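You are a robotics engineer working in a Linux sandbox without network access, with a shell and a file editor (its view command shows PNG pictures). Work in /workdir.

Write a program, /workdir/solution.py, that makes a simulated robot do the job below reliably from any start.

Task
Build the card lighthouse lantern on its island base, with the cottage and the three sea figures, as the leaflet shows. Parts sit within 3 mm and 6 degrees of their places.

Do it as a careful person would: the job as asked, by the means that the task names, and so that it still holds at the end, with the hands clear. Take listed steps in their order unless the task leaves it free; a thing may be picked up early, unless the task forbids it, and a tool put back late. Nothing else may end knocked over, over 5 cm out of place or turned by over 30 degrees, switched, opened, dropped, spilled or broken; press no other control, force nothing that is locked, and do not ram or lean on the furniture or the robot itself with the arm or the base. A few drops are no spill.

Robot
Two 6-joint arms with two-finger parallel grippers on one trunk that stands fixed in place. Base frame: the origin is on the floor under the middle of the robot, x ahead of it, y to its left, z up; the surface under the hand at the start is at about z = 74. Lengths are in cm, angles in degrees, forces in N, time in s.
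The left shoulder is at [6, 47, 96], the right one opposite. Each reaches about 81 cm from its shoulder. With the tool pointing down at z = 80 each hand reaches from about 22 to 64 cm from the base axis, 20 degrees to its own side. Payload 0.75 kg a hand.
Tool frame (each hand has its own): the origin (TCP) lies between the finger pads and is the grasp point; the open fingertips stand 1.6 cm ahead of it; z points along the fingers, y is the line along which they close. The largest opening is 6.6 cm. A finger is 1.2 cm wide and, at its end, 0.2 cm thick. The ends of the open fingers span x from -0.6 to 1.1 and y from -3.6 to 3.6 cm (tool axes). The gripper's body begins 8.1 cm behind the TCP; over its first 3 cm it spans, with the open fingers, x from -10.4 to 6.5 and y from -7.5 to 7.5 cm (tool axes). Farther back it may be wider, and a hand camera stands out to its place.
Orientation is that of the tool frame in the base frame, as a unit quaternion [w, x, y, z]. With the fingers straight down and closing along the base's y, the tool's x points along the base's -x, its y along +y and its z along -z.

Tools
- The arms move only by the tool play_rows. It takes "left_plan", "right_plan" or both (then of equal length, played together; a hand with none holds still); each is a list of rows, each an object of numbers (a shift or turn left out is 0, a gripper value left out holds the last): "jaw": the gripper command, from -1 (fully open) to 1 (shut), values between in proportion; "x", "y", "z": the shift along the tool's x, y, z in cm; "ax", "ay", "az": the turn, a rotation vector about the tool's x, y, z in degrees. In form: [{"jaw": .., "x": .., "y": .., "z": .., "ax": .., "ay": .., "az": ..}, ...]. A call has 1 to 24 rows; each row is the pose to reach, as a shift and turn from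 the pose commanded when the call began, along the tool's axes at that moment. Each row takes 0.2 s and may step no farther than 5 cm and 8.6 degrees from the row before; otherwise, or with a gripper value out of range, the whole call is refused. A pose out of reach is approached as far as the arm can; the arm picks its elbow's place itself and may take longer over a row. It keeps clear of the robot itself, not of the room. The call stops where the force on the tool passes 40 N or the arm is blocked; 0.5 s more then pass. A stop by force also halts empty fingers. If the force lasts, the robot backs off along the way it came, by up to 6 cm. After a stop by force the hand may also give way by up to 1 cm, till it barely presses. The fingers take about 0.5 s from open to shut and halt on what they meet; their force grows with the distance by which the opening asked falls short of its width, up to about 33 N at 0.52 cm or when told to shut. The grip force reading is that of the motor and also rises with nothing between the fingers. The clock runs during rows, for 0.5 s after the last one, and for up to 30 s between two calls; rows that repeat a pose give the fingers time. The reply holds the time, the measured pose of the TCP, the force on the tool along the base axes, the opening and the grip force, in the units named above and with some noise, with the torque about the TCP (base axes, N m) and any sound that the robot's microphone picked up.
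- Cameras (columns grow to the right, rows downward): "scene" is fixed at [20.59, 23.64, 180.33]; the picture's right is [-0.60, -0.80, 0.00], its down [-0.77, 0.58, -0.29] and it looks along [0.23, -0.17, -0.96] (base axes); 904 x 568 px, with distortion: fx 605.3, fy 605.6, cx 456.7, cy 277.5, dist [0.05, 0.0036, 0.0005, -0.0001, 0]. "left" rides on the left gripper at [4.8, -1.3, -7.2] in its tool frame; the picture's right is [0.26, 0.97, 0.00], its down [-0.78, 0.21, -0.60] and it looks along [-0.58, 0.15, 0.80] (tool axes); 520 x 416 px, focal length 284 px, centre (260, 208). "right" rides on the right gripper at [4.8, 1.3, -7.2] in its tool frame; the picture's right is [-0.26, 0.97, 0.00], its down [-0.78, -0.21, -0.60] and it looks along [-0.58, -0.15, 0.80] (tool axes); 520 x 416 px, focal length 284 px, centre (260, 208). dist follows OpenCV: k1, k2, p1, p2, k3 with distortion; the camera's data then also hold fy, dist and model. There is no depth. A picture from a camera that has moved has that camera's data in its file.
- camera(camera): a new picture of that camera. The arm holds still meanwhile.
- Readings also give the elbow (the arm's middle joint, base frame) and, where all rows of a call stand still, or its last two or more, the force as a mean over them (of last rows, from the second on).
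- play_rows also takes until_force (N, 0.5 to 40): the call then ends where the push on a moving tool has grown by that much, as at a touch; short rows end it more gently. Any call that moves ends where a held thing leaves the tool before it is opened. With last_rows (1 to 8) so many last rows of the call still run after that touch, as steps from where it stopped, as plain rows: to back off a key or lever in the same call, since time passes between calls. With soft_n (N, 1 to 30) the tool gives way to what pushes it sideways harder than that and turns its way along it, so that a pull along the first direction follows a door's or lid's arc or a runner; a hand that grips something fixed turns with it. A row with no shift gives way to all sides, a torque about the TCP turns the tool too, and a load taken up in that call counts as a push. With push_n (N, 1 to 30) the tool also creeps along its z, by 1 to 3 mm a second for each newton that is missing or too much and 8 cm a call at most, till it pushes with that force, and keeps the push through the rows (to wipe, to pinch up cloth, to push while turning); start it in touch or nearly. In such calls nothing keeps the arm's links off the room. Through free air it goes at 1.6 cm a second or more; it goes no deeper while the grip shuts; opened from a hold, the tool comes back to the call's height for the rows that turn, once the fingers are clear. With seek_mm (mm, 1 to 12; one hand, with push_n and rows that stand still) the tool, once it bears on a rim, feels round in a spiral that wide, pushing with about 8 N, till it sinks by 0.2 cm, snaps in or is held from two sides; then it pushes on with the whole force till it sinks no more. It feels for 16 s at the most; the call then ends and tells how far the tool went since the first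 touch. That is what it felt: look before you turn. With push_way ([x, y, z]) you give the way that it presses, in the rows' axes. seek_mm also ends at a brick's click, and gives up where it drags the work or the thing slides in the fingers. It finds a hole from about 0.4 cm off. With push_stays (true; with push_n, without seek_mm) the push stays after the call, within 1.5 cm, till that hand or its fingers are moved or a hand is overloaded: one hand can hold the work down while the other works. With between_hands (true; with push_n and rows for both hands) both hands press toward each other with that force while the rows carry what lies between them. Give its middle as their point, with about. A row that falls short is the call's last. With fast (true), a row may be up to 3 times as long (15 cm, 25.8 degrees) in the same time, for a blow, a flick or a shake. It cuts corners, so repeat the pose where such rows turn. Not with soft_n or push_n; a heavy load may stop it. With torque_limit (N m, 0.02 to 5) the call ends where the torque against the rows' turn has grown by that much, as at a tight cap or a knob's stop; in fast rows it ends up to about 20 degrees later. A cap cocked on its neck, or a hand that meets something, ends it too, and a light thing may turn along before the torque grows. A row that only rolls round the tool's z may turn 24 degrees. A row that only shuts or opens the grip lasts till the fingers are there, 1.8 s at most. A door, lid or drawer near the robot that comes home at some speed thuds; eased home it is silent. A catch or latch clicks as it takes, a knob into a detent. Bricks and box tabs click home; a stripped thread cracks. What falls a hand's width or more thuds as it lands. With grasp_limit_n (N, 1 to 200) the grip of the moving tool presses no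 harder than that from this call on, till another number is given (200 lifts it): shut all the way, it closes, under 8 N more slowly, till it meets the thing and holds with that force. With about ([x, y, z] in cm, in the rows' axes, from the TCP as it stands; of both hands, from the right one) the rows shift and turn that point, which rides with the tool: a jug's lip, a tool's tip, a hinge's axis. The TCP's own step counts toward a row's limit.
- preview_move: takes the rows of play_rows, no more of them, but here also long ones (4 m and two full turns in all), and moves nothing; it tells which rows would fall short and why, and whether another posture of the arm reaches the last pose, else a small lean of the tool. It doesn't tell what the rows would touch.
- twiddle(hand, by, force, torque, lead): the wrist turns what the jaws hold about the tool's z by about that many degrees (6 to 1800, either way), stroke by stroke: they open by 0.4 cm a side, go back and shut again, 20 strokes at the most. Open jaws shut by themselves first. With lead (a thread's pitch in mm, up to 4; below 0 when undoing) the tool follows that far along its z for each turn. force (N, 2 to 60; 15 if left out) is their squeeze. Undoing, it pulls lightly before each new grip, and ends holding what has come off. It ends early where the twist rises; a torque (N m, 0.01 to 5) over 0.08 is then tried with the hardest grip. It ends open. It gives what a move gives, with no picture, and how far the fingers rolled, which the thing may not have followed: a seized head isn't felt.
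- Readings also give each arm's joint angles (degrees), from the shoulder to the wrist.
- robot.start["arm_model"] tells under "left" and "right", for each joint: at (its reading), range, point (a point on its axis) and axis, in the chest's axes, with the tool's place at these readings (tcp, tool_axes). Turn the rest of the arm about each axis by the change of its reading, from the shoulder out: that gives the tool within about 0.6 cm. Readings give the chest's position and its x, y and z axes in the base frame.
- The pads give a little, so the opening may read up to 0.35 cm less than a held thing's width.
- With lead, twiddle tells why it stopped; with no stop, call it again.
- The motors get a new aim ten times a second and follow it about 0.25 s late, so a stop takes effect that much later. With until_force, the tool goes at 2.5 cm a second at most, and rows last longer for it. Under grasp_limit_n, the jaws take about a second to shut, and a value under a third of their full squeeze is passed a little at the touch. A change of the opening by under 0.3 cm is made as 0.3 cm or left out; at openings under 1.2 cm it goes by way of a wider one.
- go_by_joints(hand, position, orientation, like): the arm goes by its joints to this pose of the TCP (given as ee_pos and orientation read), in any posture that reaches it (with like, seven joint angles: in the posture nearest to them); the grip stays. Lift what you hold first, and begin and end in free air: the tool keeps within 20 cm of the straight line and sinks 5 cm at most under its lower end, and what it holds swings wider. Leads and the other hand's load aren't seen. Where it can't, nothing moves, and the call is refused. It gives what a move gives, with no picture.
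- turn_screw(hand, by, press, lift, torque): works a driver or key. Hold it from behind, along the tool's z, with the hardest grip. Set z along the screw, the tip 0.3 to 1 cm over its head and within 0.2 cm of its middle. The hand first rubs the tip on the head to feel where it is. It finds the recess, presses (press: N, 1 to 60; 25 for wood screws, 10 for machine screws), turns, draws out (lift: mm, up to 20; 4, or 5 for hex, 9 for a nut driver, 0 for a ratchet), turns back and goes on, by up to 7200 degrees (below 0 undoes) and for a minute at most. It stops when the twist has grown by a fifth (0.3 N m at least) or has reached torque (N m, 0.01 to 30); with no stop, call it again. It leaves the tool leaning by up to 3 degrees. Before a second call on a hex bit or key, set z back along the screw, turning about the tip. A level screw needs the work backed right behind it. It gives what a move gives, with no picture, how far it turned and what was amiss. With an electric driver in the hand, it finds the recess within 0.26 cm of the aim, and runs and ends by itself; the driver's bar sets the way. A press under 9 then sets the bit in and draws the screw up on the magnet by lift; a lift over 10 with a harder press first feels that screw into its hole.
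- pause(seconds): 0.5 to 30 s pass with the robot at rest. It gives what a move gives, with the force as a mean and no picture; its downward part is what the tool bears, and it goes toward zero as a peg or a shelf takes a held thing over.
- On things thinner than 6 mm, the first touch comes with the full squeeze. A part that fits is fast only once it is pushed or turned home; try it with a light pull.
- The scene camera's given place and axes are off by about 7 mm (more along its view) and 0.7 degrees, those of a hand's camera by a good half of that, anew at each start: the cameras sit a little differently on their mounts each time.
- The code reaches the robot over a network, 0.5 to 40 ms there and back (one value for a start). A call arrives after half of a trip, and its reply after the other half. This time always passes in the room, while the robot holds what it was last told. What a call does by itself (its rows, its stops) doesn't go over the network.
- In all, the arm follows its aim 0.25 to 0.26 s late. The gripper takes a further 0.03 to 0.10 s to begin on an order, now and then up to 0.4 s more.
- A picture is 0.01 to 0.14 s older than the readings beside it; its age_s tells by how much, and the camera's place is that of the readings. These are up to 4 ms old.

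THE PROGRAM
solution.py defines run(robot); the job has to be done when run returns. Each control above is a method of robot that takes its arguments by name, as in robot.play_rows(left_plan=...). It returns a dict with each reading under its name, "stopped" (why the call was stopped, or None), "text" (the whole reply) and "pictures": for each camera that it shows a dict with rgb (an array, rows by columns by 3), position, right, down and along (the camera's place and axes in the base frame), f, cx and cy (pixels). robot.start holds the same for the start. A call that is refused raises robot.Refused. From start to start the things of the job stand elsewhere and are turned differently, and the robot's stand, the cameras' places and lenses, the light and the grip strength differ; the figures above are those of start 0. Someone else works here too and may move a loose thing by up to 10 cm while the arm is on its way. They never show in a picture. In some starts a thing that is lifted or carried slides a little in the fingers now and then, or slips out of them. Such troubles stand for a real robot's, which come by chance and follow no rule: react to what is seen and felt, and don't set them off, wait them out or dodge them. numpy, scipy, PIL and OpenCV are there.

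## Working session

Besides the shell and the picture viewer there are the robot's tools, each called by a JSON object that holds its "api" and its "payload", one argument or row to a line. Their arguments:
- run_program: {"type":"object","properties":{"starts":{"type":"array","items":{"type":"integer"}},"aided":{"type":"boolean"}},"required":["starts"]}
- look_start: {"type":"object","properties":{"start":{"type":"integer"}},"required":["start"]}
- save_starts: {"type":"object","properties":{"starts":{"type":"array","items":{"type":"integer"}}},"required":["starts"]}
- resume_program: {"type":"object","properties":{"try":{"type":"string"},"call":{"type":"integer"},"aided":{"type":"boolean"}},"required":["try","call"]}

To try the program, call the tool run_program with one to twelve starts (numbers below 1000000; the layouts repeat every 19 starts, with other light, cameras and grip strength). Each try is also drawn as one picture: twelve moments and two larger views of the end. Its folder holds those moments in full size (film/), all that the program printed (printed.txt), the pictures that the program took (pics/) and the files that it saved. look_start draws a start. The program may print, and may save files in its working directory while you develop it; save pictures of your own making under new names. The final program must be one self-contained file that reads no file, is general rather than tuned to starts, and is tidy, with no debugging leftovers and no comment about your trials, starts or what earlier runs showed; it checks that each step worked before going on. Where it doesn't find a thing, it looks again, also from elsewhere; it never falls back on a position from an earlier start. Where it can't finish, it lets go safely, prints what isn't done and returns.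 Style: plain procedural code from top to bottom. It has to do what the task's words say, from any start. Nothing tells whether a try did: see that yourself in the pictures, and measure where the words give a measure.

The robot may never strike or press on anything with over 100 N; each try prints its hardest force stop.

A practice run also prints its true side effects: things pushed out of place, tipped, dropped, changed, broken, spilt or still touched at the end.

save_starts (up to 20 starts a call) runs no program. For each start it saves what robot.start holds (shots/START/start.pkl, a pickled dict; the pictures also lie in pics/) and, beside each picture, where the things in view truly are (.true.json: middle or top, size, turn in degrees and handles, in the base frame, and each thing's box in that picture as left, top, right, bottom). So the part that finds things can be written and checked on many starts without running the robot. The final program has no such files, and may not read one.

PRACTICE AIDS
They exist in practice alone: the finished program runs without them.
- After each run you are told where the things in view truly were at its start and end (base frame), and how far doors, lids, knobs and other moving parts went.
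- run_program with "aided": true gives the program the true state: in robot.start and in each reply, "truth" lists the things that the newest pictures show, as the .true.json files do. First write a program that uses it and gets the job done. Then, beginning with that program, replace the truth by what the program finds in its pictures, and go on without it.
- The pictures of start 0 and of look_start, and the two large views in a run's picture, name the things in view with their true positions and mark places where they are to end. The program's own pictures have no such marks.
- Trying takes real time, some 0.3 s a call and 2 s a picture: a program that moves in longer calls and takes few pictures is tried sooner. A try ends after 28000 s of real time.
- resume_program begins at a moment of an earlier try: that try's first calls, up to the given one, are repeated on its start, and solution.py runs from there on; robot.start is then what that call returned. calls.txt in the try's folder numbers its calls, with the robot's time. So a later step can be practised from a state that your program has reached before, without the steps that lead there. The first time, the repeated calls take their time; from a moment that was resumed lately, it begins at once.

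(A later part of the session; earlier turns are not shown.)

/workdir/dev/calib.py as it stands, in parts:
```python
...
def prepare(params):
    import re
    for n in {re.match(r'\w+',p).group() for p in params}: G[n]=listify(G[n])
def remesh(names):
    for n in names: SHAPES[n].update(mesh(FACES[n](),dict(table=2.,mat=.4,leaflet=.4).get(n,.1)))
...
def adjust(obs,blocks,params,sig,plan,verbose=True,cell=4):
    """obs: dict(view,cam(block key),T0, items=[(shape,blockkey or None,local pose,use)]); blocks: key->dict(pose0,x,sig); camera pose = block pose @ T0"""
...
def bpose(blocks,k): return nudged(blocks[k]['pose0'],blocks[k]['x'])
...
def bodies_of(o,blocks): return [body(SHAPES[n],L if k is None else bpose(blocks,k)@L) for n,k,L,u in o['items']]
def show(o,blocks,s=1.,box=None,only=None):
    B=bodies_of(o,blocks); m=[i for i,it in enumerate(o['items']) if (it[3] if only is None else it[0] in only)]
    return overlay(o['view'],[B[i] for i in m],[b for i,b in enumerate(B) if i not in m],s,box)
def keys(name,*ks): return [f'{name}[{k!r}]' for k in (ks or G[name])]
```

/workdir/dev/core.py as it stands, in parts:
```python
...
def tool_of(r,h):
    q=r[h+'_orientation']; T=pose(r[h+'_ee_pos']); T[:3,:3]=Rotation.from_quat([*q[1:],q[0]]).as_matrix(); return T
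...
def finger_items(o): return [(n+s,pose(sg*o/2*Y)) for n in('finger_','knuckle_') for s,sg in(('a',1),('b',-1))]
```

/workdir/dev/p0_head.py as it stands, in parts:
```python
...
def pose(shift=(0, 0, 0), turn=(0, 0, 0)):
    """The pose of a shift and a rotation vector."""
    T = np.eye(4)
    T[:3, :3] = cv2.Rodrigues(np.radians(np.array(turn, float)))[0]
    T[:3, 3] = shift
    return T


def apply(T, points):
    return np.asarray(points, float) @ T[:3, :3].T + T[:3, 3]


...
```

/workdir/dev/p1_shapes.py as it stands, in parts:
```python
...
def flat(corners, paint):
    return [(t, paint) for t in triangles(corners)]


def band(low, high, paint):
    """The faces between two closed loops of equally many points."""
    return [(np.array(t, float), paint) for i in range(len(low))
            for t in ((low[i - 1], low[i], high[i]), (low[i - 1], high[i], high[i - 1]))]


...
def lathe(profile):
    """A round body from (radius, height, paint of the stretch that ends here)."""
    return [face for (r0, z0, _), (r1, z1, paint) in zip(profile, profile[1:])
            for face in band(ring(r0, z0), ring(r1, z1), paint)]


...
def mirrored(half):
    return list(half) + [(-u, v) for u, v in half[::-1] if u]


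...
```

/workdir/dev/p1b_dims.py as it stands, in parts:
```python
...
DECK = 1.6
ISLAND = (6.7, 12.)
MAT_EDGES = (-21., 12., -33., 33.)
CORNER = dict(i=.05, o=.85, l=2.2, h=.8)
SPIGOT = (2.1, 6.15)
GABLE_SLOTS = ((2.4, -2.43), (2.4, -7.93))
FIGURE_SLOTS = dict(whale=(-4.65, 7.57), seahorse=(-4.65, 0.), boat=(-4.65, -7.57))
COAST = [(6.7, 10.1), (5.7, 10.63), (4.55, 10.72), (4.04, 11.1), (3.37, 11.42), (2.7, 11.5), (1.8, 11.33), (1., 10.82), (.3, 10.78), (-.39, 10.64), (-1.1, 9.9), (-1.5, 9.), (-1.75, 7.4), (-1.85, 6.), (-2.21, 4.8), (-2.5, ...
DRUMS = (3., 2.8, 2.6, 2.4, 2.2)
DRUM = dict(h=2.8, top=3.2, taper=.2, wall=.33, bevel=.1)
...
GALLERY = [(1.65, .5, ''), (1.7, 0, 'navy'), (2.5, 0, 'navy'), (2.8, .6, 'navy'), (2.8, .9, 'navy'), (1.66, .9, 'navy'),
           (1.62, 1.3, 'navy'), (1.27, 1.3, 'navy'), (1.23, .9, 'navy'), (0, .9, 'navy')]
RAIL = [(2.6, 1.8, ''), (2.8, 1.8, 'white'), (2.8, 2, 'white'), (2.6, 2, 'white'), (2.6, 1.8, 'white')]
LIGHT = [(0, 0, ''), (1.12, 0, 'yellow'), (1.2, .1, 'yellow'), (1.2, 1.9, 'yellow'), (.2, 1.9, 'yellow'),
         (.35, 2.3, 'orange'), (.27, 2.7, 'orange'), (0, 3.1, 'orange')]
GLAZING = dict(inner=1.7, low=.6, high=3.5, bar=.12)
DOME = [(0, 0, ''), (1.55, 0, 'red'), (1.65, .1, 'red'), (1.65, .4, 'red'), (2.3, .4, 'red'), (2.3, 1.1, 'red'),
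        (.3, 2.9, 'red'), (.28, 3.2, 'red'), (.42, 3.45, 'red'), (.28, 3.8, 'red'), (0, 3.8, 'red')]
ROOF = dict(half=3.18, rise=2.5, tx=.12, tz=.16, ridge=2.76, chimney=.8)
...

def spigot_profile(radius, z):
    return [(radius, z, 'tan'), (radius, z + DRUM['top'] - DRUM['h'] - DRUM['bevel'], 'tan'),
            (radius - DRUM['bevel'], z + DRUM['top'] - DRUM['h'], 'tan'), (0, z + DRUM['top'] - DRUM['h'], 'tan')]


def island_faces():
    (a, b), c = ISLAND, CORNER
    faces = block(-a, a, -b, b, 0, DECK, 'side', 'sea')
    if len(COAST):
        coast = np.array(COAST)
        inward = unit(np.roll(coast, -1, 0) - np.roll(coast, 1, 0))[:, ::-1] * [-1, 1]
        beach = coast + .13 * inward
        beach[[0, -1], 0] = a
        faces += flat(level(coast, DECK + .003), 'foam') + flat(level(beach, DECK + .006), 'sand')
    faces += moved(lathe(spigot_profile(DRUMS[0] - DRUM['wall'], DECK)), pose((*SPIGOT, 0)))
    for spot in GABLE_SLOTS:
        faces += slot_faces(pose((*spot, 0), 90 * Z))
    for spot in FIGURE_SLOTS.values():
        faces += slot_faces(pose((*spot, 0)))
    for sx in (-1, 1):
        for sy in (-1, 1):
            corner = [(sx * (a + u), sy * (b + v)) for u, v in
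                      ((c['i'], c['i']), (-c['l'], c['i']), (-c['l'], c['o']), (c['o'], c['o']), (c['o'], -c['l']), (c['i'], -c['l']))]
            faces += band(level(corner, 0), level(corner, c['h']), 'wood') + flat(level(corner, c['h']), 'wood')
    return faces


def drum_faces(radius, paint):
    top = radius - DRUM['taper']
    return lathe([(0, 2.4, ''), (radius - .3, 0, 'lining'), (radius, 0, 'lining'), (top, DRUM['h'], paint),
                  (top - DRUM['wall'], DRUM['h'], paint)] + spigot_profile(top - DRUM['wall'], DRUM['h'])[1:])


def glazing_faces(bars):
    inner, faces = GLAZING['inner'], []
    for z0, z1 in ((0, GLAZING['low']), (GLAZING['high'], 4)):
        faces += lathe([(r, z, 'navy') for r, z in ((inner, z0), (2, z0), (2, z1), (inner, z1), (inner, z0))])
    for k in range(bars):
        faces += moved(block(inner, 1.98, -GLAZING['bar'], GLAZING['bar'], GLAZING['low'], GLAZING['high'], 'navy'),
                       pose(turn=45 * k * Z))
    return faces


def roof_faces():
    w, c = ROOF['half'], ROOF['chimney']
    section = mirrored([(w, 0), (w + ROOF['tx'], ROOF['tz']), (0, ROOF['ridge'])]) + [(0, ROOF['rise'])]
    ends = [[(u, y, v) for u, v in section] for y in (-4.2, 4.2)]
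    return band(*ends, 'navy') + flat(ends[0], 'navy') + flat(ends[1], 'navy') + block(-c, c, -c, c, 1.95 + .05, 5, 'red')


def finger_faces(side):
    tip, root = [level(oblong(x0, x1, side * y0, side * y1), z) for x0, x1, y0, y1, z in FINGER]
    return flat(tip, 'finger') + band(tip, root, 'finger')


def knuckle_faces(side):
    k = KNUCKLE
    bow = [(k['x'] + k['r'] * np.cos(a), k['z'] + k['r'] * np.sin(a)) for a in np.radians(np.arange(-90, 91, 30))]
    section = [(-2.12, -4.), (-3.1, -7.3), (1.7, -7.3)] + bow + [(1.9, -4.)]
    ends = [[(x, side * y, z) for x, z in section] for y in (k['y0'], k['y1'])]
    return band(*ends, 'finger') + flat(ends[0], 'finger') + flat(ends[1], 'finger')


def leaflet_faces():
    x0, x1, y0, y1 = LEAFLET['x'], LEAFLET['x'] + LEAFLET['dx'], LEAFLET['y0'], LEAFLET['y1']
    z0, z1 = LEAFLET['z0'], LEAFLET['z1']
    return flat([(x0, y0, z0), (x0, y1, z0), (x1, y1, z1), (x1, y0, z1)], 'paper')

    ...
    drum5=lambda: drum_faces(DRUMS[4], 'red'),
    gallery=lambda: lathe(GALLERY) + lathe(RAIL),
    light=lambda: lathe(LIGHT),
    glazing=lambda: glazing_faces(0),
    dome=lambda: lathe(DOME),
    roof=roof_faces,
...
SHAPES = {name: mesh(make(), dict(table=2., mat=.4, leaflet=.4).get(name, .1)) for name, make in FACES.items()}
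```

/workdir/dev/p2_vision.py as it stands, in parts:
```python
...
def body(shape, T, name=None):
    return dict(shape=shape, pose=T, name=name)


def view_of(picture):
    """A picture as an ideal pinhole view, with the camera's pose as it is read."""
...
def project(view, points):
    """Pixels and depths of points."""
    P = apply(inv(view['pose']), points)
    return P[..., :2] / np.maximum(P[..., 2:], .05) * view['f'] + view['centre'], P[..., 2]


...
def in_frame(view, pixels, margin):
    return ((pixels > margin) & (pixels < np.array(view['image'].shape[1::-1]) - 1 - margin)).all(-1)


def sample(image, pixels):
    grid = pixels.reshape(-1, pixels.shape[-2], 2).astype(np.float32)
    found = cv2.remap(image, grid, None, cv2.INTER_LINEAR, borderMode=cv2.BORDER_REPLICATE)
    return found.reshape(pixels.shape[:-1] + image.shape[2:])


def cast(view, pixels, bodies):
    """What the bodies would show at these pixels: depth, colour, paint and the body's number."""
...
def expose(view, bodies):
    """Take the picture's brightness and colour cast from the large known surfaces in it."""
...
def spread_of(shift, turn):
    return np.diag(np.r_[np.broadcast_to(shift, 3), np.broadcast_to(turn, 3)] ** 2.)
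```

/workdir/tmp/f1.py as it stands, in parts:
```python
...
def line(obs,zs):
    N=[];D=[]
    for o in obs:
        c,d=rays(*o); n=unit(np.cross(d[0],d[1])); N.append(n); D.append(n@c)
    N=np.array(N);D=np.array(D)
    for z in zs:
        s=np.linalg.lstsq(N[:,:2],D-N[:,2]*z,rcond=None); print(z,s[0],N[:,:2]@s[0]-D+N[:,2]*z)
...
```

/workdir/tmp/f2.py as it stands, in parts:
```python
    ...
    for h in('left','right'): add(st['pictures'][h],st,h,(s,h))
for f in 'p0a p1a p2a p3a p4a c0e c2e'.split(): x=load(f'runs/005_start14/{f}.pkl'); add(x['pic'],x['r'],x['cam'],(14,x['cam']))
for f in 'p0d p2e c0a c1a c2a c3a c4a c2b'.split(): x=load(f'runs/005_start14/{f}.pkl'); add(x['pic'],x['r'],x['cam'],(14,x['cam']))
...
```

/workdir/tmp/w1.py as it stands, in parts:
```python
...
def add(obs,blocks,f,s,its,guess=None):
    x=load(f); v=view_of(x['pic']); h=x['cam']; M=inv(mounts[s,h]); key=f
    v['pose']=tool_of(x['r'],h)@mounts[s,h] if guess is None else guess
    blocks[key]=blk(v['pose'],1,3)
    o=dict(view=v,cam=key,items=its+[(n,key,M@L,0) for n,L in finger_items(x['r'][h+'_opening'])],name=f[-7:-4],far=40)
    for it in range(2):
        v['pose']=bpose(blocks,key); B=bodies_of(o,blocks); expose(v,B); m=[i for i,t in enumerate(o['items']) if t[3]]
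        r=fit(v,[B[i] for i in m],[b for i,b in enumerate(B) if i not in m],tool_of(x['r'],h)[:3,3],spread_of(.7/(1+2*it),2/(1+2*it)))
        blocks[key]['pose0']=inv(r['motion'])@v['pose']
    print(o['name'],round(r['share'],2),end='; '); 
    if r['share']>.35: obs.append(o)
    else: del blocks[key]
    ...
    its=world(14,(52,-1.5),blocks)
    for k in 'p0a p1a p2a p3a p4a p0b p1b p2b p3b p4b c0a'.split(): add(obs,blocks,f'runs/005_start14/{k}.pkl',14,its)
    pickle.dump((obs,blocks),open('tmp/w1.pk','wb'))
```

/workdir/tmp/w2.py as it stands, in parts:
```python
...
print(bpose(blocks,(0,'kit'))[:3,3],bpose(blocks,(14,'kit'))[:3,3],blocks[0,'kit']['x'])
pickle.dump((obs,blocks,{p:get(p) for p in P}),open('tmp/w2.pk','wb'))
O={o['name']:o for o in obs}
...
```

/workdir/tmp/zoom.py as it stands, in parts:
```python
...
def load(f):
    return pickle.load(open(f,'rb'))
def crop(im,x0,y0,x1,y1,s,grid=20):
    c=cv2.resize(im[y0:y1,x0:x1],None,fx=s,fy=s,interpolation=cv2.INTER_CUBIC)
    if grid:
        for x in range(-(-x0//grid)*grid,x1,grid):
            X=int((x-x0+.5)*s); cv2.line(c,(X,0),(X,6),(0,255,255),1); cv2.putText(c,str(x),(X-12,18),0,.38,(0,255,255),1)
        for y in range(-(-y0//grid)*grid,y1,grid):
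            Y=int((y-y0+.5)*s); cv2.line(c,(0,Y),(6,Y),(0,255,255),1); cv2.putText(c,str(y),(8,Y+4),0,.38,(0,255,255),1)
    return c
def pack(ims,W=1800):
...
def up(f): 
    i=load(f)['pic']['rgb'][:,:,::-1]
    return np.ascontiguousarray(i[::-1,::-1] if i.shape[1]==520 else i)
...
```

View /workdir/tmp/a.png

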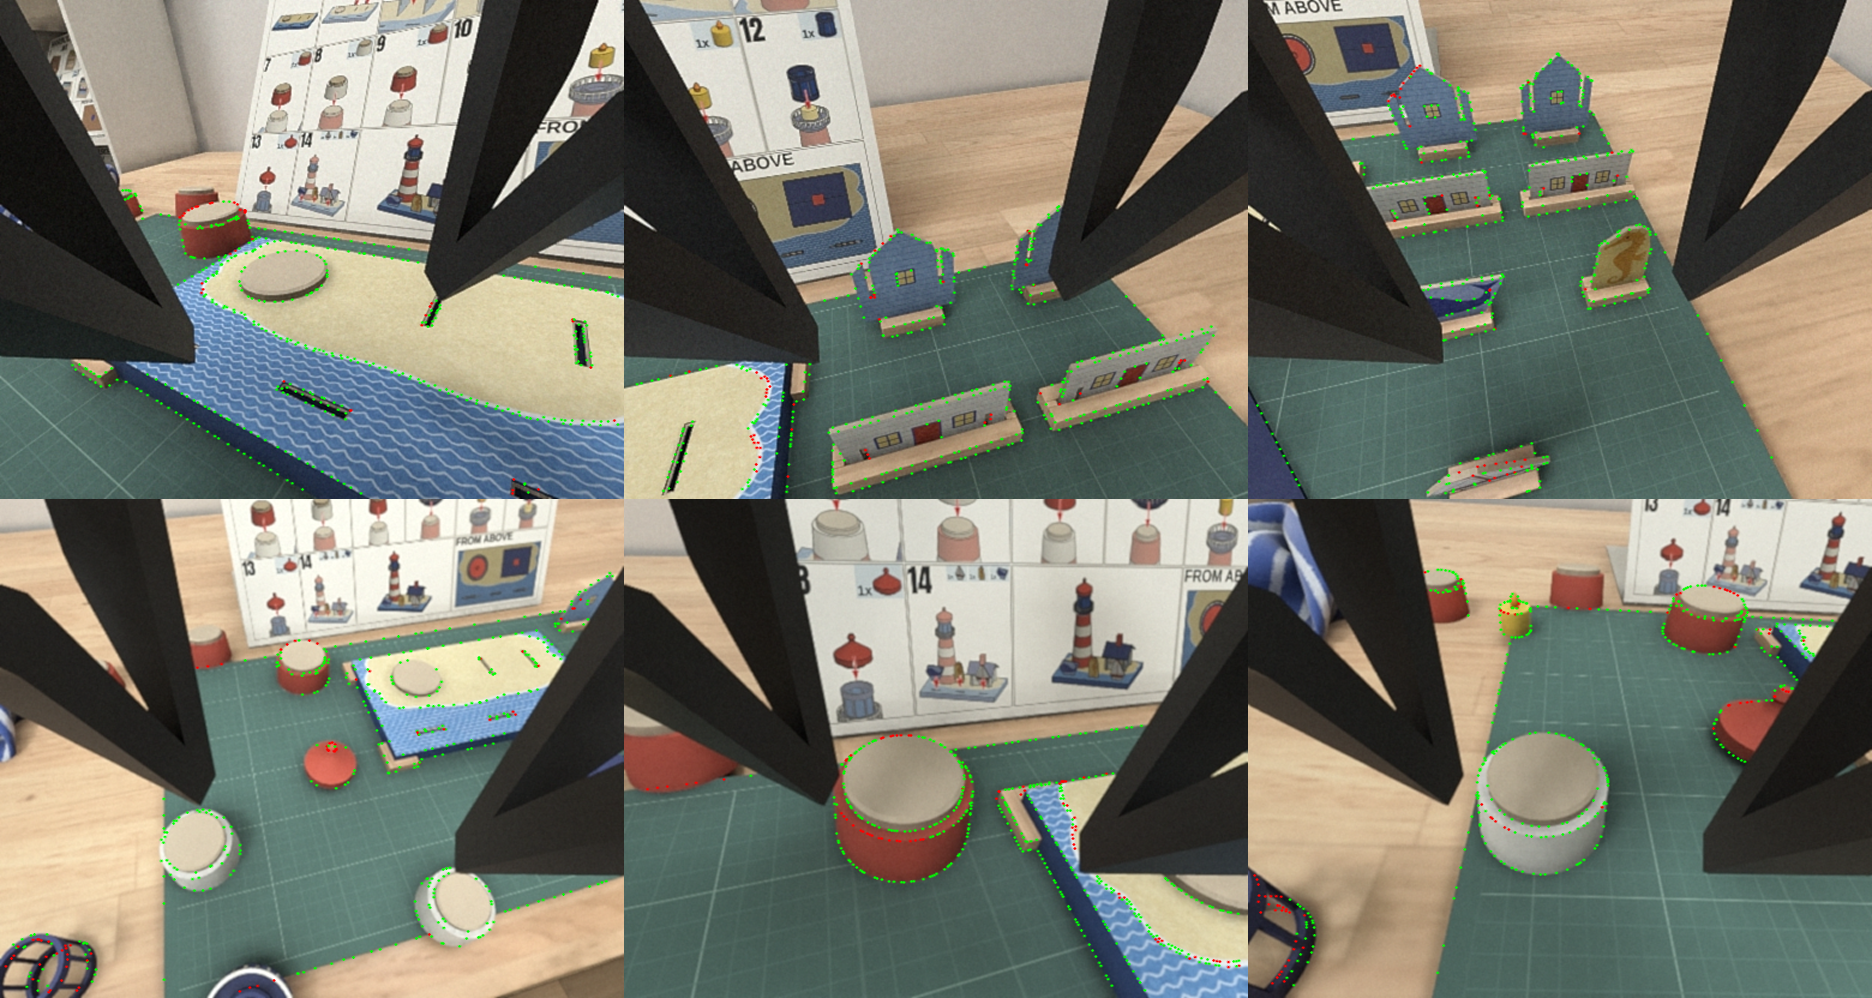

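```bash
cd /workdir; export OMP_NUM_THREADS=1 OPENBLAS_NUM_THREADS=1; cat > tmp/w3.py <<'E'
import sys; sys.path.insert(0,'dev'); from calib import *
obs,blocks,vals=load('tmp/w2.pk'); prepare(vals)
for p,v in vals.items(): put(p,v)
remesh(SHAPES)
ims=[]
for n,cnt in(('gallery',2),('light',2),('glazing',2),('dome',2),('roof',3),('drum4',1)):
    c=[]
    for o in obs:
        B=bodies_of(o,blocks)
        for b,it in zip(B,o['items']):
            if it[0]==n:
                px,d=project(o['view'],apply(b['pose'],b['shape']['points']))
                if in_frame(o['view'],px,0).mean()>.9 and d.min()>1:
                    own=cast(o['view'],px[None,::9],[b]+B[-4:])[3]
                    if (own>0).mean()<.12: c.append((d.mean(),o['name'],o,px))
    for d,nm,o,px in sorted(c,key=lambda t:t[0])[:cnt]:
        x0,y0=np.maximum(px.min(0)-8,0).astype(int); x1,y1=(px.max(0)+8).astype(int); s=330/(y1-y0)
        im=o['view']['image'][y0:y1,x0:x1,::-1][::-1,::-1]; im=255*np.clip(im/np.percentile(im,70)*.5,0,1)**.8
        im=cv2.resize(im.astype('u1'),None,fx=s,fy=s,interpolation=cv2.INTER_CUBIC); cv2.putText(im,nm,(3,16),0,.6,(0,255,255),2); ims.append(im)
from zoom import up,crop
for f,b in (('p1f',(190,220,300,290)),('p4f',(200,205,285,280)),('p3f',(200,220,285,300)),('p1d',(185,160,290,260)),('p4d',(195,170,290,255)),('p0e',(195,125,300,225))):
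    im=up(f'runs/005_start14/{f}.pkl').astype('f4'); im=(255*np.clip(im/200,0,1)**.6).astype('u1'); ims.append(crop(im,*b,300/(b[3]-b[1]),0))
cv2.imwrite('tmp/a.png',pack(ims,1900))
E
time python tmp/w3.py 2>&1
```

```text
real	0m1.777s
user	0m1.389s
sys	0m0.191s
```

View /workdir/tmp/a.png

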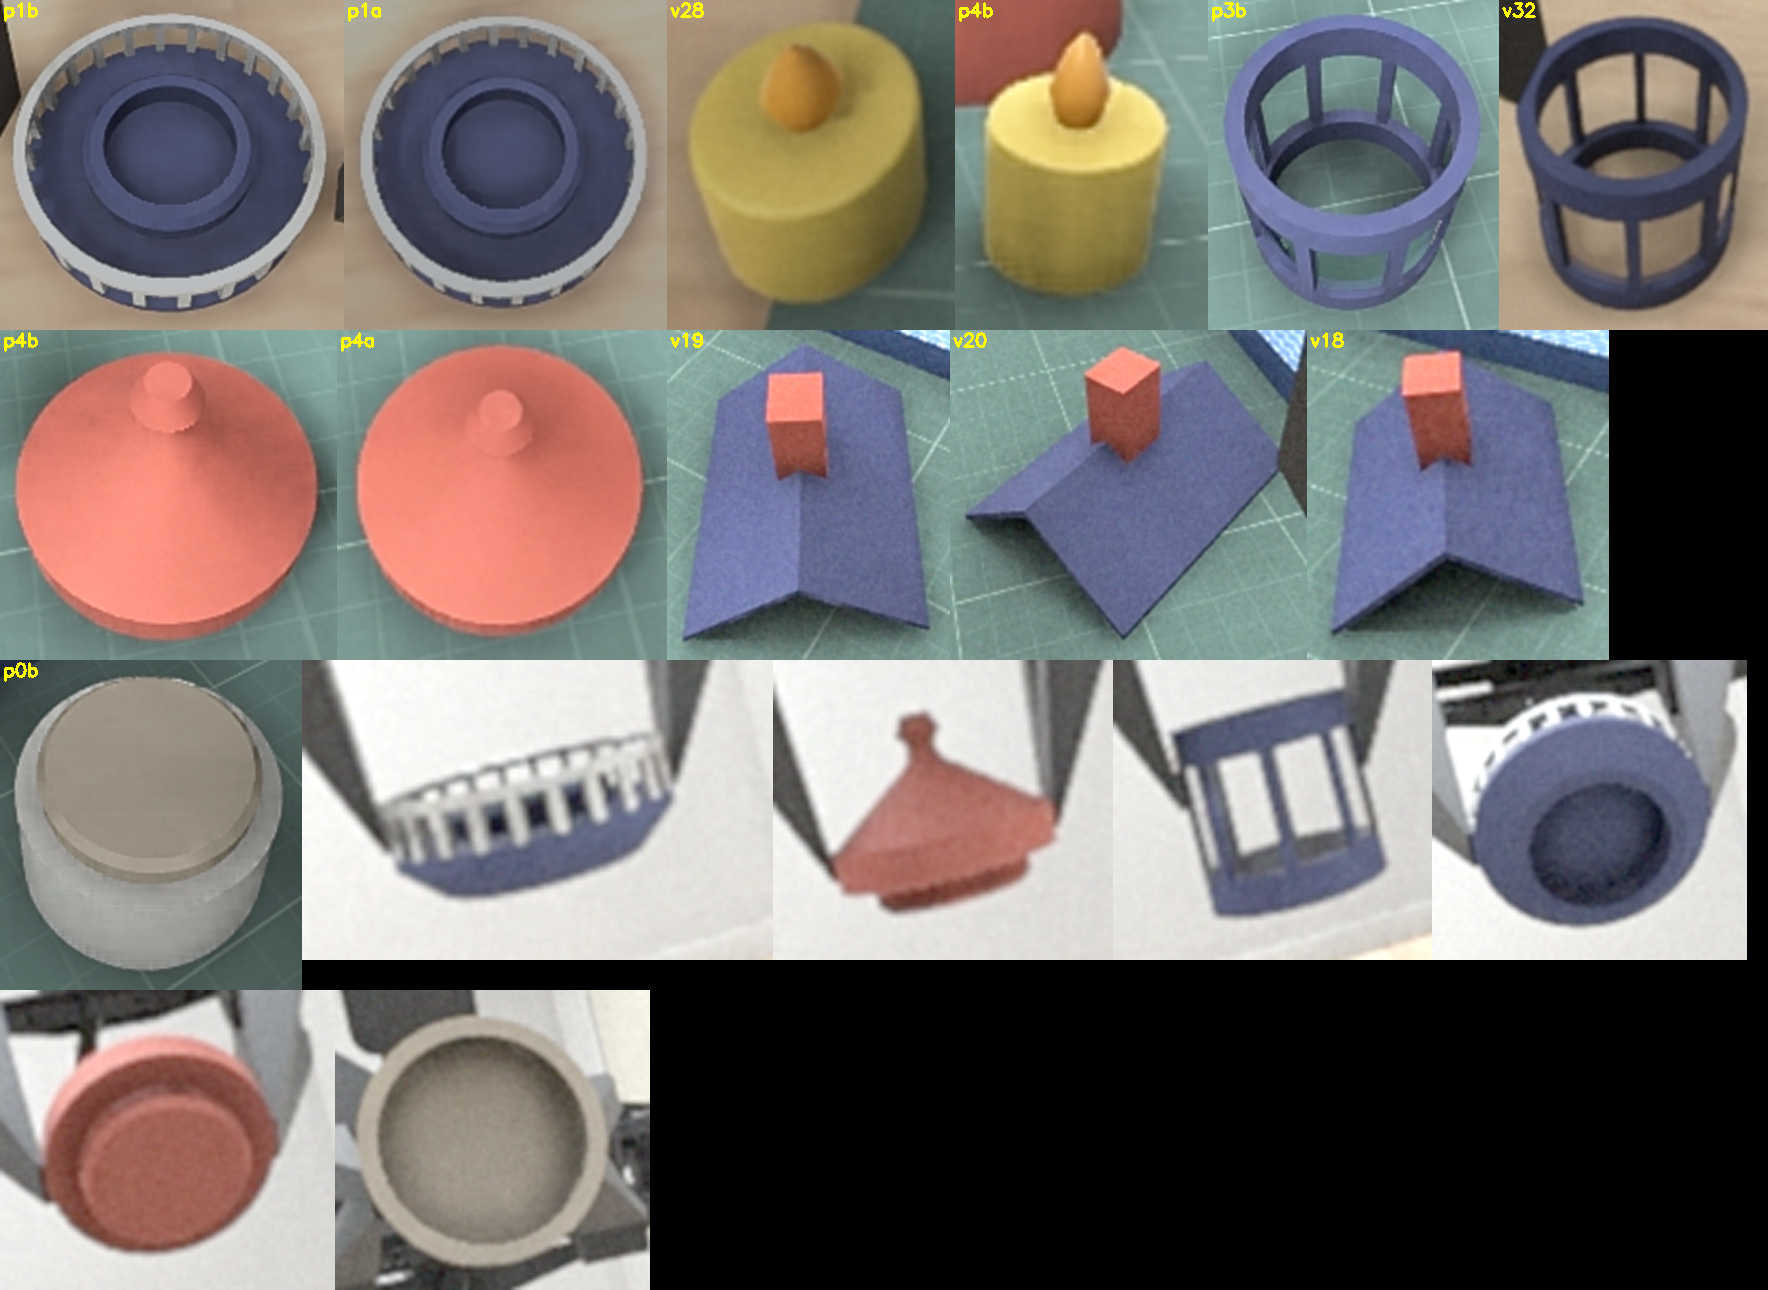

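```bash
cd /workdir; export OMP_NUM_THREADS=1 OPENBLAS_NUM_THREADS=1; python - <<'E'
import re
s=open('/workdir/dev/p1b_dims.py').read()
def sub(name,text):
    global s
    s,n=re.subn(r'(?m)^'+name+r' = .*\n( +.*\n)*',text+'\n' if text else '',s); assert n==1,name
sub('DECK','DECK = 1.56'); sub('ISLAND','ISLAND = (6.66, 12.03)'); sub('MAT_EDGES','MAT_EDGES = (-20.47, 11.4, -32.92, 32.93)')
sub('CORNER','CORNER = dict(i=0.03, o=.73, l=2.2, h=.73)'); sub('SPIGOT','SPIGOT = (2.135, 6.216)'); sub('GABLE_SLOTS','GABLE_SLOTS = ((2.35, -2.43), (2.35, -7.94))')
sub('FIGURE_SLOTS','FIGURE_SLOTS = dict(whale=(-4.66, 7.6), seahorse=(-4.66, 0.), boat=(-4.66, -7.6))')
sub('DRUM','DRUM = dict(h=2.6, top=3.2, taper=.19, wall=.41, bevel=.15, drop=.15, rim=.36, s0=2.59, h0=.6)')
sub('HOLDER','HOLDER = dict(w=.857, l=1.9, long=4.2, h=.9)')
sub('ROOF','ROOF = dict(half=3.2, rise=2.5, tx=.12, tz=.16, ridge=2.76, chimney=.74, length=4.2, top=5.)')
sub('GALLERY','GALLERY = dict(socket=1.65, foot=2.05, r=2.8, z1=.6, deck=.9, ring=1.62, ring2=1.48, well=1.3, zr=1.45, zr1=1.25, floor=.9, ri=2.6, ro=2.8, z2=1.8, top=2.)')
sub('RAIL','')
sub('LIGHT','LIGHT = dict(r=1.2, h=1.9, b=.1, f0=.2, f1=.37, z1=2.3, f2=.25, z2=2.8, top=3.1)')
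sub('GLAZING','GLAZING = dict(inner=1.7, lower=1.6, low=.6, high=3.5, r=2., top=4.)')
sub('DOME','DOME = dict(plug=1.62, b=.1, z0=.5, r=2.3, z1=1.1, neck=.28, z2=3., ball=.42, z3=3.4, cap=.25, top=3.8)')
a=s.index('def spigot_profile');b=s.index('def island_faces')
s=s[:a]+'''def spigot_profile(radius, z, top):
    return [(radius, z, 'tan'), (radius, top - DRUM['drop'], 'tan'), (radius - DRUM['bevel'], top, 'tan'), (0, top, 'tan')]


'''+s[b:]
s=s.replace("spigot_profile(DRUMS[0] - DRUM['wall'], DECK)","spigot_profile(DRUM['s0'], DECK, DECK + DRUM['h0'])")
a=s.index('def drum_faces');b=s.index('def finger_faces')
s=s[:a]+'''def drum_faces(radius, paint):
    top = radius - DRUM['taper']
    return lathe([(0, 2.2, ''), (radius - DRUM['rim'] - .15, 2.2, 'lining'), (radius - DRUM['rim'], 0, 'lining'), (radius, 0, 'lining'), (top, DRUM['h'], paint),
                  (top - DRUM['wall'], DRUM['h'], paint)] + spigot_profile(top - DRUM['wall'], DRUM['h'], DRUM['top'])[1:])


def painted(profile, paint):
    return lathe([(r, z, paint) for r, z in profile])


def gallery_faces():
    g = GALLERY
    return painted([(0, .65), (g['socket'], .65), (g['socket'], 0), (g['foot'], 0), (g['r'], g['z1']), (g['r'], g['deck']), (g['ring'], g['deck']), (g['ring'], g['zr1']),
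                    (g['ring2'], g['zr']), (g['well'], g['zr']), (g['well'], g['floor']), (0, g['floor'])], 'navy') + painted(
        [(g['ri'], g['z2']), (g['ro'], g['z2']), (g['ro'], g['top']), (g['ri'], g['top']), (g['ri'], g['z2'])], 'white')


def light_faces():
    g = LIGHT
    return painted([(0, 0), (g['r'] - g['b'], 0), (g['r'], g['b']), (g['r'], g['h']), (0, g['h'])], 'yellow') + painted(
        [(g['f0'], g['h'] + .005), (g['f1'], g['z1']), (g['f2'], g['z2']), (0, g['top'])], 'orange')


def glazing_faces():
    g = GLAZING
    return [f for i, z0, z1 in ((g['lower'], 0, g['low']), (g['inner'], g['high'], g['top']))
            for f in painted([(i, z0), (g['r'], z0), (g['r'], z1), (i, z1), (i, z0)], 'navy')]


def dome_faces():
    g = DOME
    return painted([(0, 0), (g['plug'] - g['b'], 0), (g['plug'], g['b']), (g['plug'], g['z0']), (g['r'], g['z0']), (g['r'], g['z1']), (g['neck'], g['z2']),
                    (g['ball'], g['z3']), (g['cap'], g['top']), (0, g['top'])], 'red')


def roof_faces():
    w, c = ROOF['half'], ROOF['chimney']
    section = mirrored([(w, 0), (w + ROOF['tx'], ROOF['tz']), (0, ROOF['ridge'])]) + [(0, ROOF['rise'])]
    ends = [[(u, y, v) for u, v in section] for y in (-ROOF['length'], ROOF['length'])]
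    eave = ROOF['ridge'] - c * (ROOF['ridge'] - ROOF['tz']) / (w + ROOF['tx']) + .005
    foot = [(-c, -c, eave), (0, -c, ROOF['ridge'] + .005), (c, -c, eave), (c, c, eave), (0, c, ROOF['ridge'] + .005), (-c, c, eave)]
    head = [(x, y, ROOF['top']) for x, y, _ in foot]
    return band(*ends, 'navy') + flat(ends[0], 'navy') + flat(ends[1], 'navy') + band(foot, head, 'red') + flat(head, 'red')


'''+s[b:]
s=s.replace("gallery=lambda: lathe(GALLERY) + lathe(RAIL)","gallery=gallery_faces").replace("light=lambda: lathe(LIGHT)","light=light_faces").replace("glazing=lambda: glazing_faces(0)","glazing=glazing_faces").replace("dome=lambda: lathe(DOME)","dome=dome_faces")
open('/workdir/dev/p1b_dims.py','w').write(s)
E
cat > tmp/w4.py <<'E'
import sys; sys.path[:0]=['dev','tmp']; from calib import *
import w1
mounts=w1.mounts; obs,blocks,_=load('tmp/w2.pk'); O={o['name']:o for o in obs}
its14=[t for t in O['p0a']['items'] if not t[0].startswith(('finger','knuck'))]
for k in('p2a','p2b'): w1.add(obs,blocks,f'runs/005_start14/{k}.pkl',14,its14)
w1.add(obs,blocks,f'runs/004_start0/v12.pkl',0,[t for t in O['v00']['items'] if not t[0].startswith(('finger','knuck'))])
def free(f,n,hold,L,s,t):
    x=load(f); v=view_of(x['pic']); h=x['cam']; v['pose']=tool_of(x['r'],h)@mounts[14,h]; T=tool_of(x['r'],hold); key=f
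    F=[(m,T@Q) for m,Q in finger_items(x['r'][hold+'_opening'])]; W=[body(SHAPES[m],bpose(blocks,k_)@Q if k_ else Q) for m,k_,Q,u in its14[:4]]
    own=[body(SHAPES[m],tool_of(x['r'],h)@Q) for m,Q in finger_items(x['r'][h+'_opening'])] if h!=hold else []
    P=T@L; expose(v,W+own)
    if h!=hold: v['gain']=np.ones(3,'f4')
    for it in range(3):
        FB=[body(SHAPES[m],Q) for m,Q in F]
        r=fit(v,[body(SHAPES[n],P)]+(FB[:2] if h!=hold else []),FB[2 if h!=hold else 0:]+own+W,apply(P,SHAPES[n]['centre']),spread_of(s/(1+it),t/(1+it))); P=r['motion']@P
        if h!=hold: F=[(m,r['motion']@Q) for m,Q in F]
    blocks[key,'c']=blk(v['pose'],1e-3,1e-3); blocks[key]=blk(P,.5,5)
    o=dict(view=v,cam=(key,'c'),name=f[-7:-4],items=[(n,key,pose(),1)]+[(m,None,Q,0) for m,Q in F]+[(m,k_,Q,0) for m,k_,Q,u in its14[:4]])
    print(o['name'],round(r['share'],2),end='; ')
    if r['share']>.4: obs.append(o)
    return inv(T)@P
for k,n in enumerate('drum4 gallery light glazing dome'.split()):
    key=[t[1] for t in its14 if t[0]==n][0]; b=f'runs/005_start14/p{k}b.pkl'
    L=mounts[14,'left']@inv(bpose(blocks,b))@bpose(blocks,key) if b in blocks else inv(tool_of(load(b)['r'],'left'))@bpose(blocks,key); L[1,3]=0
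    L=free(b.replace('b.pkl','c.pkl'),n,'left',L,.3,3)
    for c in 'def': free(b.replace('b.pkl',c+'.pkl'),n,'left',L,1.2,3)
for k,(n,y) in enumerate((('gable',-30),('wall',-30),('seahorse',-30),('whale',-21),('boat',0))):
    key=[t[1] for t in its14 if t[0]==n and abs(t[1][2]-y)<2][0]; x=load(f'runs/005_start14/c{k}c.pkl')
    L=inv(tool_of(x['r'],'right'))@bpose(blocks,key); L[1,3]=0
    for c in 'ef': free(f'runs/005_start14/c{k}{c}.pkl',n,'right',L,1.2,4)
pickle.dump((obs,blocks),open('tmp/w4.pk','wb'))
E
cat > tmp/w5.py <<'E'
import sys; sys.path[:0]=['dev','tmp']; from calib import *
obs,blocks=load('tmp/w4.pk')
P=['DECK','ISLAND[0]','ISLAND[1]','SPIGOT[0]','SPIGOT[1]']+keys('DRUM')+keys('ROOF')+keys('GALLERY')+keys('LIGHT')+keys('GLAZING')+keys('DOME')+keys('SLOT')
P2=[f'COAST[{i}][{j}]' for i in range(len(COAST)) for j in(0,1) if not(j==0 and i in(0,len(COAST)-1))]
adjust(obs,blocks,P+P2,[.15]*len(P)+[.1]*len(P2),[(7,3),(6,2),(4,1.5),(3,1),(2.5,.8),(2,.7)],cell=4)
pickle.dump((obs,blocks,{p:get(p) for p in P+P2}),open('tmp/w5.pk','wb'))
O={o['name']:o for o in obs}
ims=[]
for k,n in(('p1c','gallery'),('p1f','gallery'),('p1d','gallery'),('p2c','light'),('p3c','glazing'),('p3f','glazing'),('p4c','dome'),('p4f','dome'),('p0c','drum4'),('p0f','drum4'),('v19','roof'),('c0e','gable'),('c1e','wall'),('c2e','seahorse'),('c3e','whale'),('c4e','boat')):
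    if k in O:
        im=show(O[k],blocks,3,True,(n,)); ims.append(cv2.resize(im,None,fx=330/im.shape[0],fy=330/im.shape[0],interpolation=cv2.INTER_AREA))
cv2.imwrite('tmp/a.png',pack(ims,1900))
E
python tmp/w4.py; python tmp/w5.py 2>&1 | sed 's/; COAST.*//'
```

```text
p2a 0.72; p2b 0.68; v12 0.77; p0c 0.9; p0d 0.6; p0e 0.4; p0f 0.77; p1c 0.64; p1d 0.51; p1e 0.32; p1f 0.49; p2c 0.54; p2d 0.56; p2e 0.23; p2f 0.7; p3c 0.37; p3d 0.51; p3e 0.25; p3f 0.71; p4c 0.69; p4d 0.54; p4e 0.2; p4f 0.65; c0e 0.99; c0f 0.84; c1e 0.67; c1f 0.79; c2e 0.79; c2f 0.87; c3e 0.81; c3f 0.82; c4e 0.63; c4f 0.64; {'island': (13787, 0.93, 0.38), 'mat': (3246, 0.86, 0.31), 'gable': (3750, 0.79, 0.45), 'holder': (1875, 0.94, 0.42), 'wall': (2638, 0.78, 0.47), 'long_holder': (1767, 0.95, 0.35), 'whale': (1271, 0.87, 0.49), 'drum1': (2085, 0.8, 0.34), 'drum2': (859, 0.82, 0.34), 'dome': (1449, 0.8, 0.38), 'roof': (899, 0.64, 0.41), 'drum4': (1225, 0.81, 0.32), 'seahorse': (703, 0.88, 0.42), 'boat': (619, 0.74, 0.52), 'glazing': (2078, 0.65, 0.43), 'drum5': (449, 0.84, 0.42), 'light': (829, 0.61, 0.45), 'drum3': (221, 0.69, 0.25), 'gallery': (1110, 0.64, 0.34)}
DECK=1.550(3); ISLAND[0]=6.648(3); ISLAND[1]=12.052(4); SPIGOT[0]=2.208(10); SPIGOT[1]=6.227(9); DRUM[h]=2.583(5); DRUM[top]=3.196(24); DRUM[taper]=0.184(3); DRUM[wall]=0.415(4); DRUM[bevel]=0.151(40); DRUM[drop]=0.131(25); DRUM[rim]=0.120(16); DRUM[s0]=2.606(8); DRUM[h0]=0.600(26); ROOF[half]=3.298(18); ROOF[rise]=2.485(147); ROOF[tx]=0.049(19); ROOF[tz]=0.125(14); ROOF[ridge]=2.804(16); ROOF[chimney]=0.695(8); ROOF[length]=4.118(12); ROOF[top]=4.981(16); GALLERY[socket]=2.080(46); GALLERY[foot]=2.058(80); GALLERY[r]=2.846(13); GALLERY[z1]=0.736(51); GALLERY[deck]=0.891(40); GALLERY[ring]=1.668(18); GALLERY[ring2]=1.520(16); GALLERY[well]=1.269(16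); GALLERY[zr]=1.534(40); GALLERY[zr1]=1.256(148); GALLERY[floor]=0.950(46); GALLERY[ri]=2.601(11); GALLERY[ro]=2.854(12); GALLERY[z2]=1.801(36); GALLERY[top]=1.961(35); LIGHT[r]=1.200(4); LIGHT[h]=1.953(16); LIGHT[b]=0.118(20); LIGHT[f0]=0.248(28); LIGHT[f1]=0.395(22); LIGHT[z1]=2.240(76); LIGHT[f2]=0.246(37); LIGHT[z2]=2.823(73); LIGHT[top]=3.095(68); GLAZING[inner]=1.685(4); GLAZING[lower]=1.698(6); GLAZING[low]=0.735(10); GLAZING[high]=3.205(12); GLAZING[r]=1.993(3); GLAZING[top]=3.946(10); DOME[plug]=1.541(29); DOME[b]=-0.004(52); DOME[z0]=0.545(16); DOME[r]=2.301(5); DOME[z1]=1.381(15); DOME[neck]=0.308(22); DOME[z2]=2.845(23); DOME[ball]=0.469(18); DOME[z3]=3.412(57); DOME[cap]=0.321(10); DOME[top]=3.748(15); SLOT[w]=0.169(3); SLOT[l]=1.361(8); SLOT[w2]=0.113(5); SLOT[l2]=1.292(15); SLOT[d1]=-0.079(8); SLOT[d2]=0.078(8)
```

View /workdir/tmp/a.png

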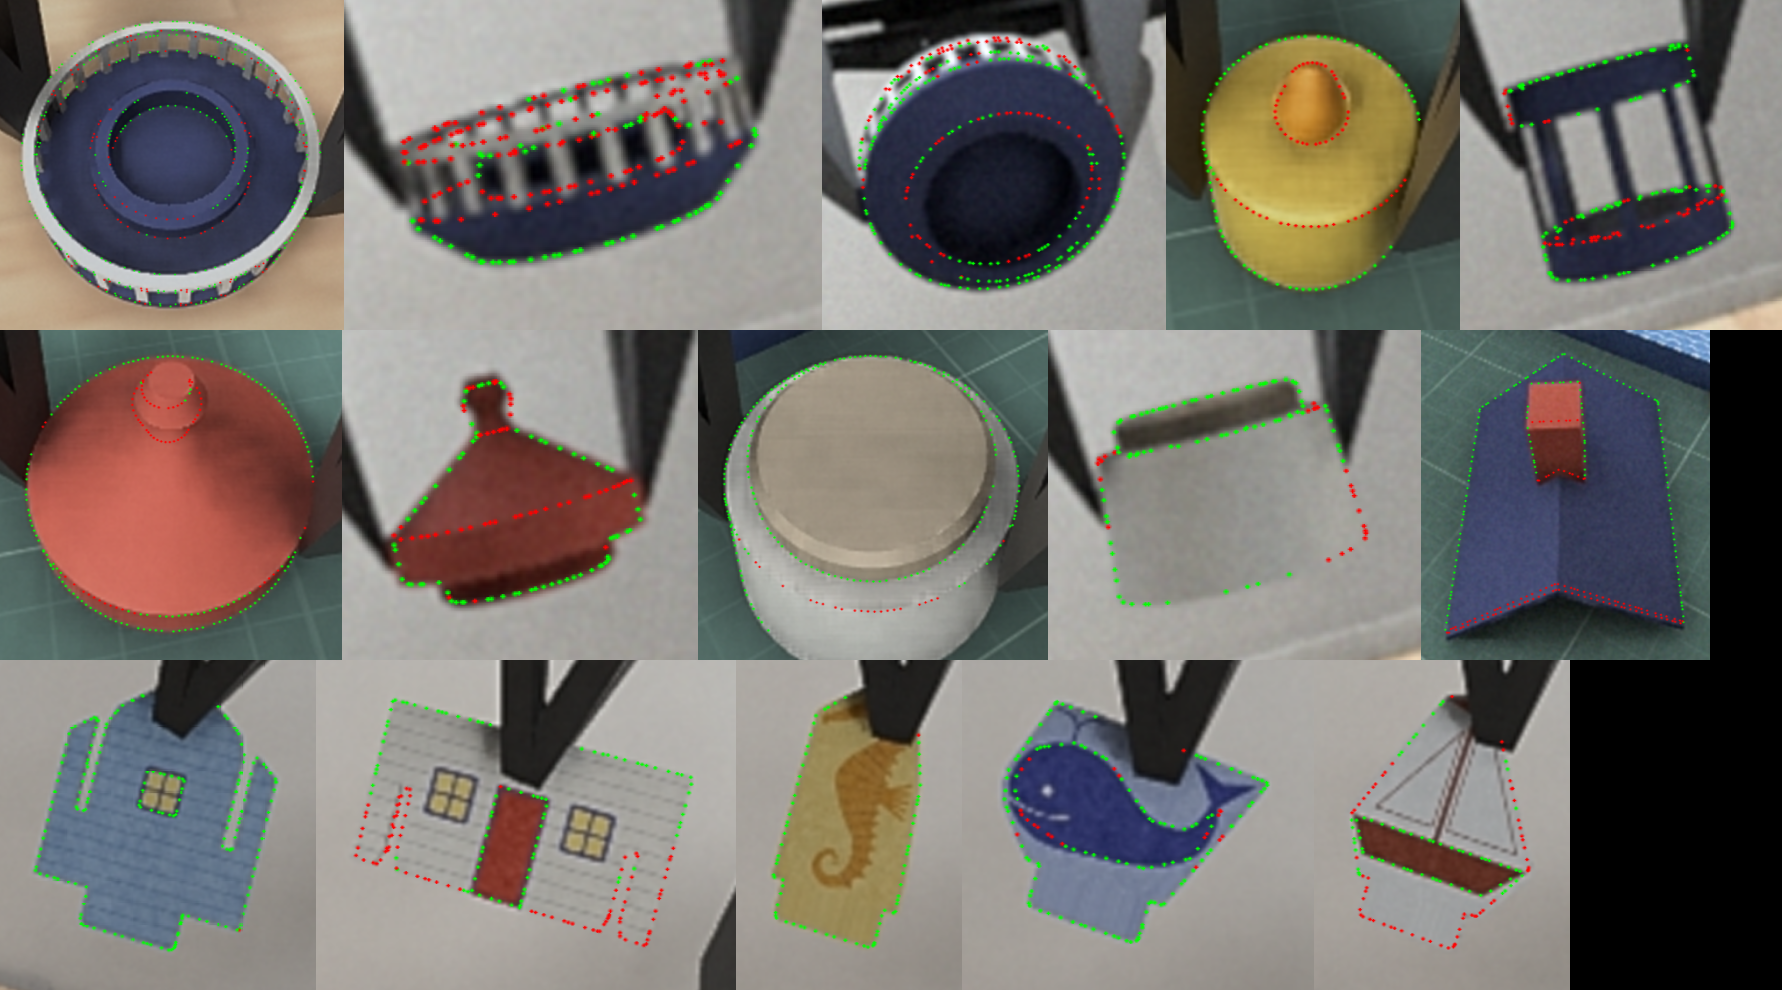

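```bash
cd /workdir; export OMP_NUM_THREADS=1 OPENBLAS_NUM_THREADS=1; cat > tmp/w6.py <<'E'
import sys; sys.path[:0]=['dev','tmp']; from calib import *
obs,blocks,vals=load('tmp/w5.pk'); prepare(vals)
for p,v in vals.items(): put(p,v)
print([tuple(np.round(c,2).tolist()) for c in G['COAST']])
remesh(SHAPES); ims=[]; S=62
for n in('gable','wall','whale','seahorse','boat'):
    c=[]
    for o in obs:
        B=bodies_of(o,blocks)
        for b,it in zip(B,o['items']):
            if it[0]==n:
                px,d=project(o['view'],apply(b['pose'],b['shape']['points'])); e=apply(inv(b['pose']),o['view']['pose'][:3,3])
                if in_frame(o['view'],px,0).mean()>.97 and d.min()>1 and (cast(o['view'],px[None,::9],[b]+[q for q,i in zip(B,o['items']) if i[0][:4] in('fing','knuc')])[3]>0).mean()<.15: c.append((e[0]/norm(e)/d.mean()**2,o['name'],o,b))
    c=sorted(c,key=lambda t:t[0]); print(n,[k[1] for k in c[:4]])
    w=dict(gable=3.1,wall=3.9,whale=3.2,seahorse=2,boat=2.8)[n]; u,v=np.meshgrid(np.arange(-w,w,1/S),np.arange(7.4,-.2,-1/S))
    for sel in(c[:1],c[1:2]):
        _,nm,o,b=sel[0]; im=sample(o['view']['image']/o['view']['gain'],project(o['view'],apply(b['pose'],np.stack([u*0-.1,-u,v],-1)))[0])
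        im=np.ascontiguousarray(np.clip(im*1.25,0,255)[...,::-1].astype('u1'))
        for a in range(-3,4):
            for z in range(8): cv2.circle(im,(int((a+w)*S),int((7.4-z)*S)),1,(0,255,255),-1)
        for E in b['shape']['edges'][b['shape']['sharp']]:
            if E[0,0]<0 and E[1,0]<0 and sel[0] is c[0]: cv2.line(im,*[(int((w-p[1])*S),int((7.4-p[2])*S)) for p in E[:2]],(255,0,255),1)
        ims.append(im)
O={o['name']:o for o in obs}
for k,s in(('v03',GABLE_SLOTS[0]),('v04',GABLE_SLOTS[1]),('v05',GABLE_SLOTS[1]),('v06',FIGURE_SLOTS['boat']),('v01',FIGURE_SLOTS['seahorse'])):
    o=O[k]; K=bpose(blocks,(0,'kit')); u,v=np.meshgrid(np.arange(-.7,.7,.01),np.arange(2,-2,-.01))
    if s in GABLE_SLOTS: u,v=v,-u
    im=sample(o['view']['image'],project(o['view'],apply(K,np.stack([u+s[0],v+s[1],u*0+G['DECK']],-1)))[0]); print(k,apply(inv(K),o['view']['pose'][:3,3])-[*s,1.55])
    im=np.ascontiguousarray(im[...,::-1].astype('u1')); cv2.rectangle(im,(50,60),(90,340),(255,0,255),1); ims.append(im)
cv2.imwrite('tmp/a.png',pack(ims,1900))
E
python tmp/w6.py
```

```text
[(6.7, 10.12), (5.75, 10.77), (4.56, 10.84), (4.11, 11.24), (3.36, 11.58), (2.63, 11.63), (1.88, 11.36), (1.1, 10.8), (0.2, 10.78), (-0.46, 10.5), (-1.04, 9.82), (-1.42, 9.01), (-1.75, 7.35), (-1.81, 5.93), (-2.16, 4.77), (-2.45, 2.66), (-2.46, 1.22), (-2.17, -1.62), (-2.29, -4.87), (-2.16, -6.38), (-1.93, -7.37), (-1.52, -8.33), (-0.79, -9.31), (-0.0, -10.69), (0.48, -11.18), (1.08, -11.49), (1.89, -11.45), (2.92, -10.83), (3.41, -11.15), (3.89, -11.43), (4.7, -11.48), (5.31, -11.22), (6.07, -10.26), (6.7, -9.0)]
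gable ['c0e', 'v09', 'v15', 'c0f']
wall ['c1e', 'v09', 'v15', 'c1f']
whale ['v19', 'v16', 'v17', 'c3e']
seahorse ['v15', 'v17', 'c2e', 'v16']
boat ['v17', 'v18', 'c4e', 'c4f']
v03 [-13.81  -3.09   9.83]
v04 [-9.85  1.55  8.62]
v05 [-13.     1.25   5.83]
v06 [-2.81 -5.89  7.47]
v01 [-4.13 -9.55 16.62]
```

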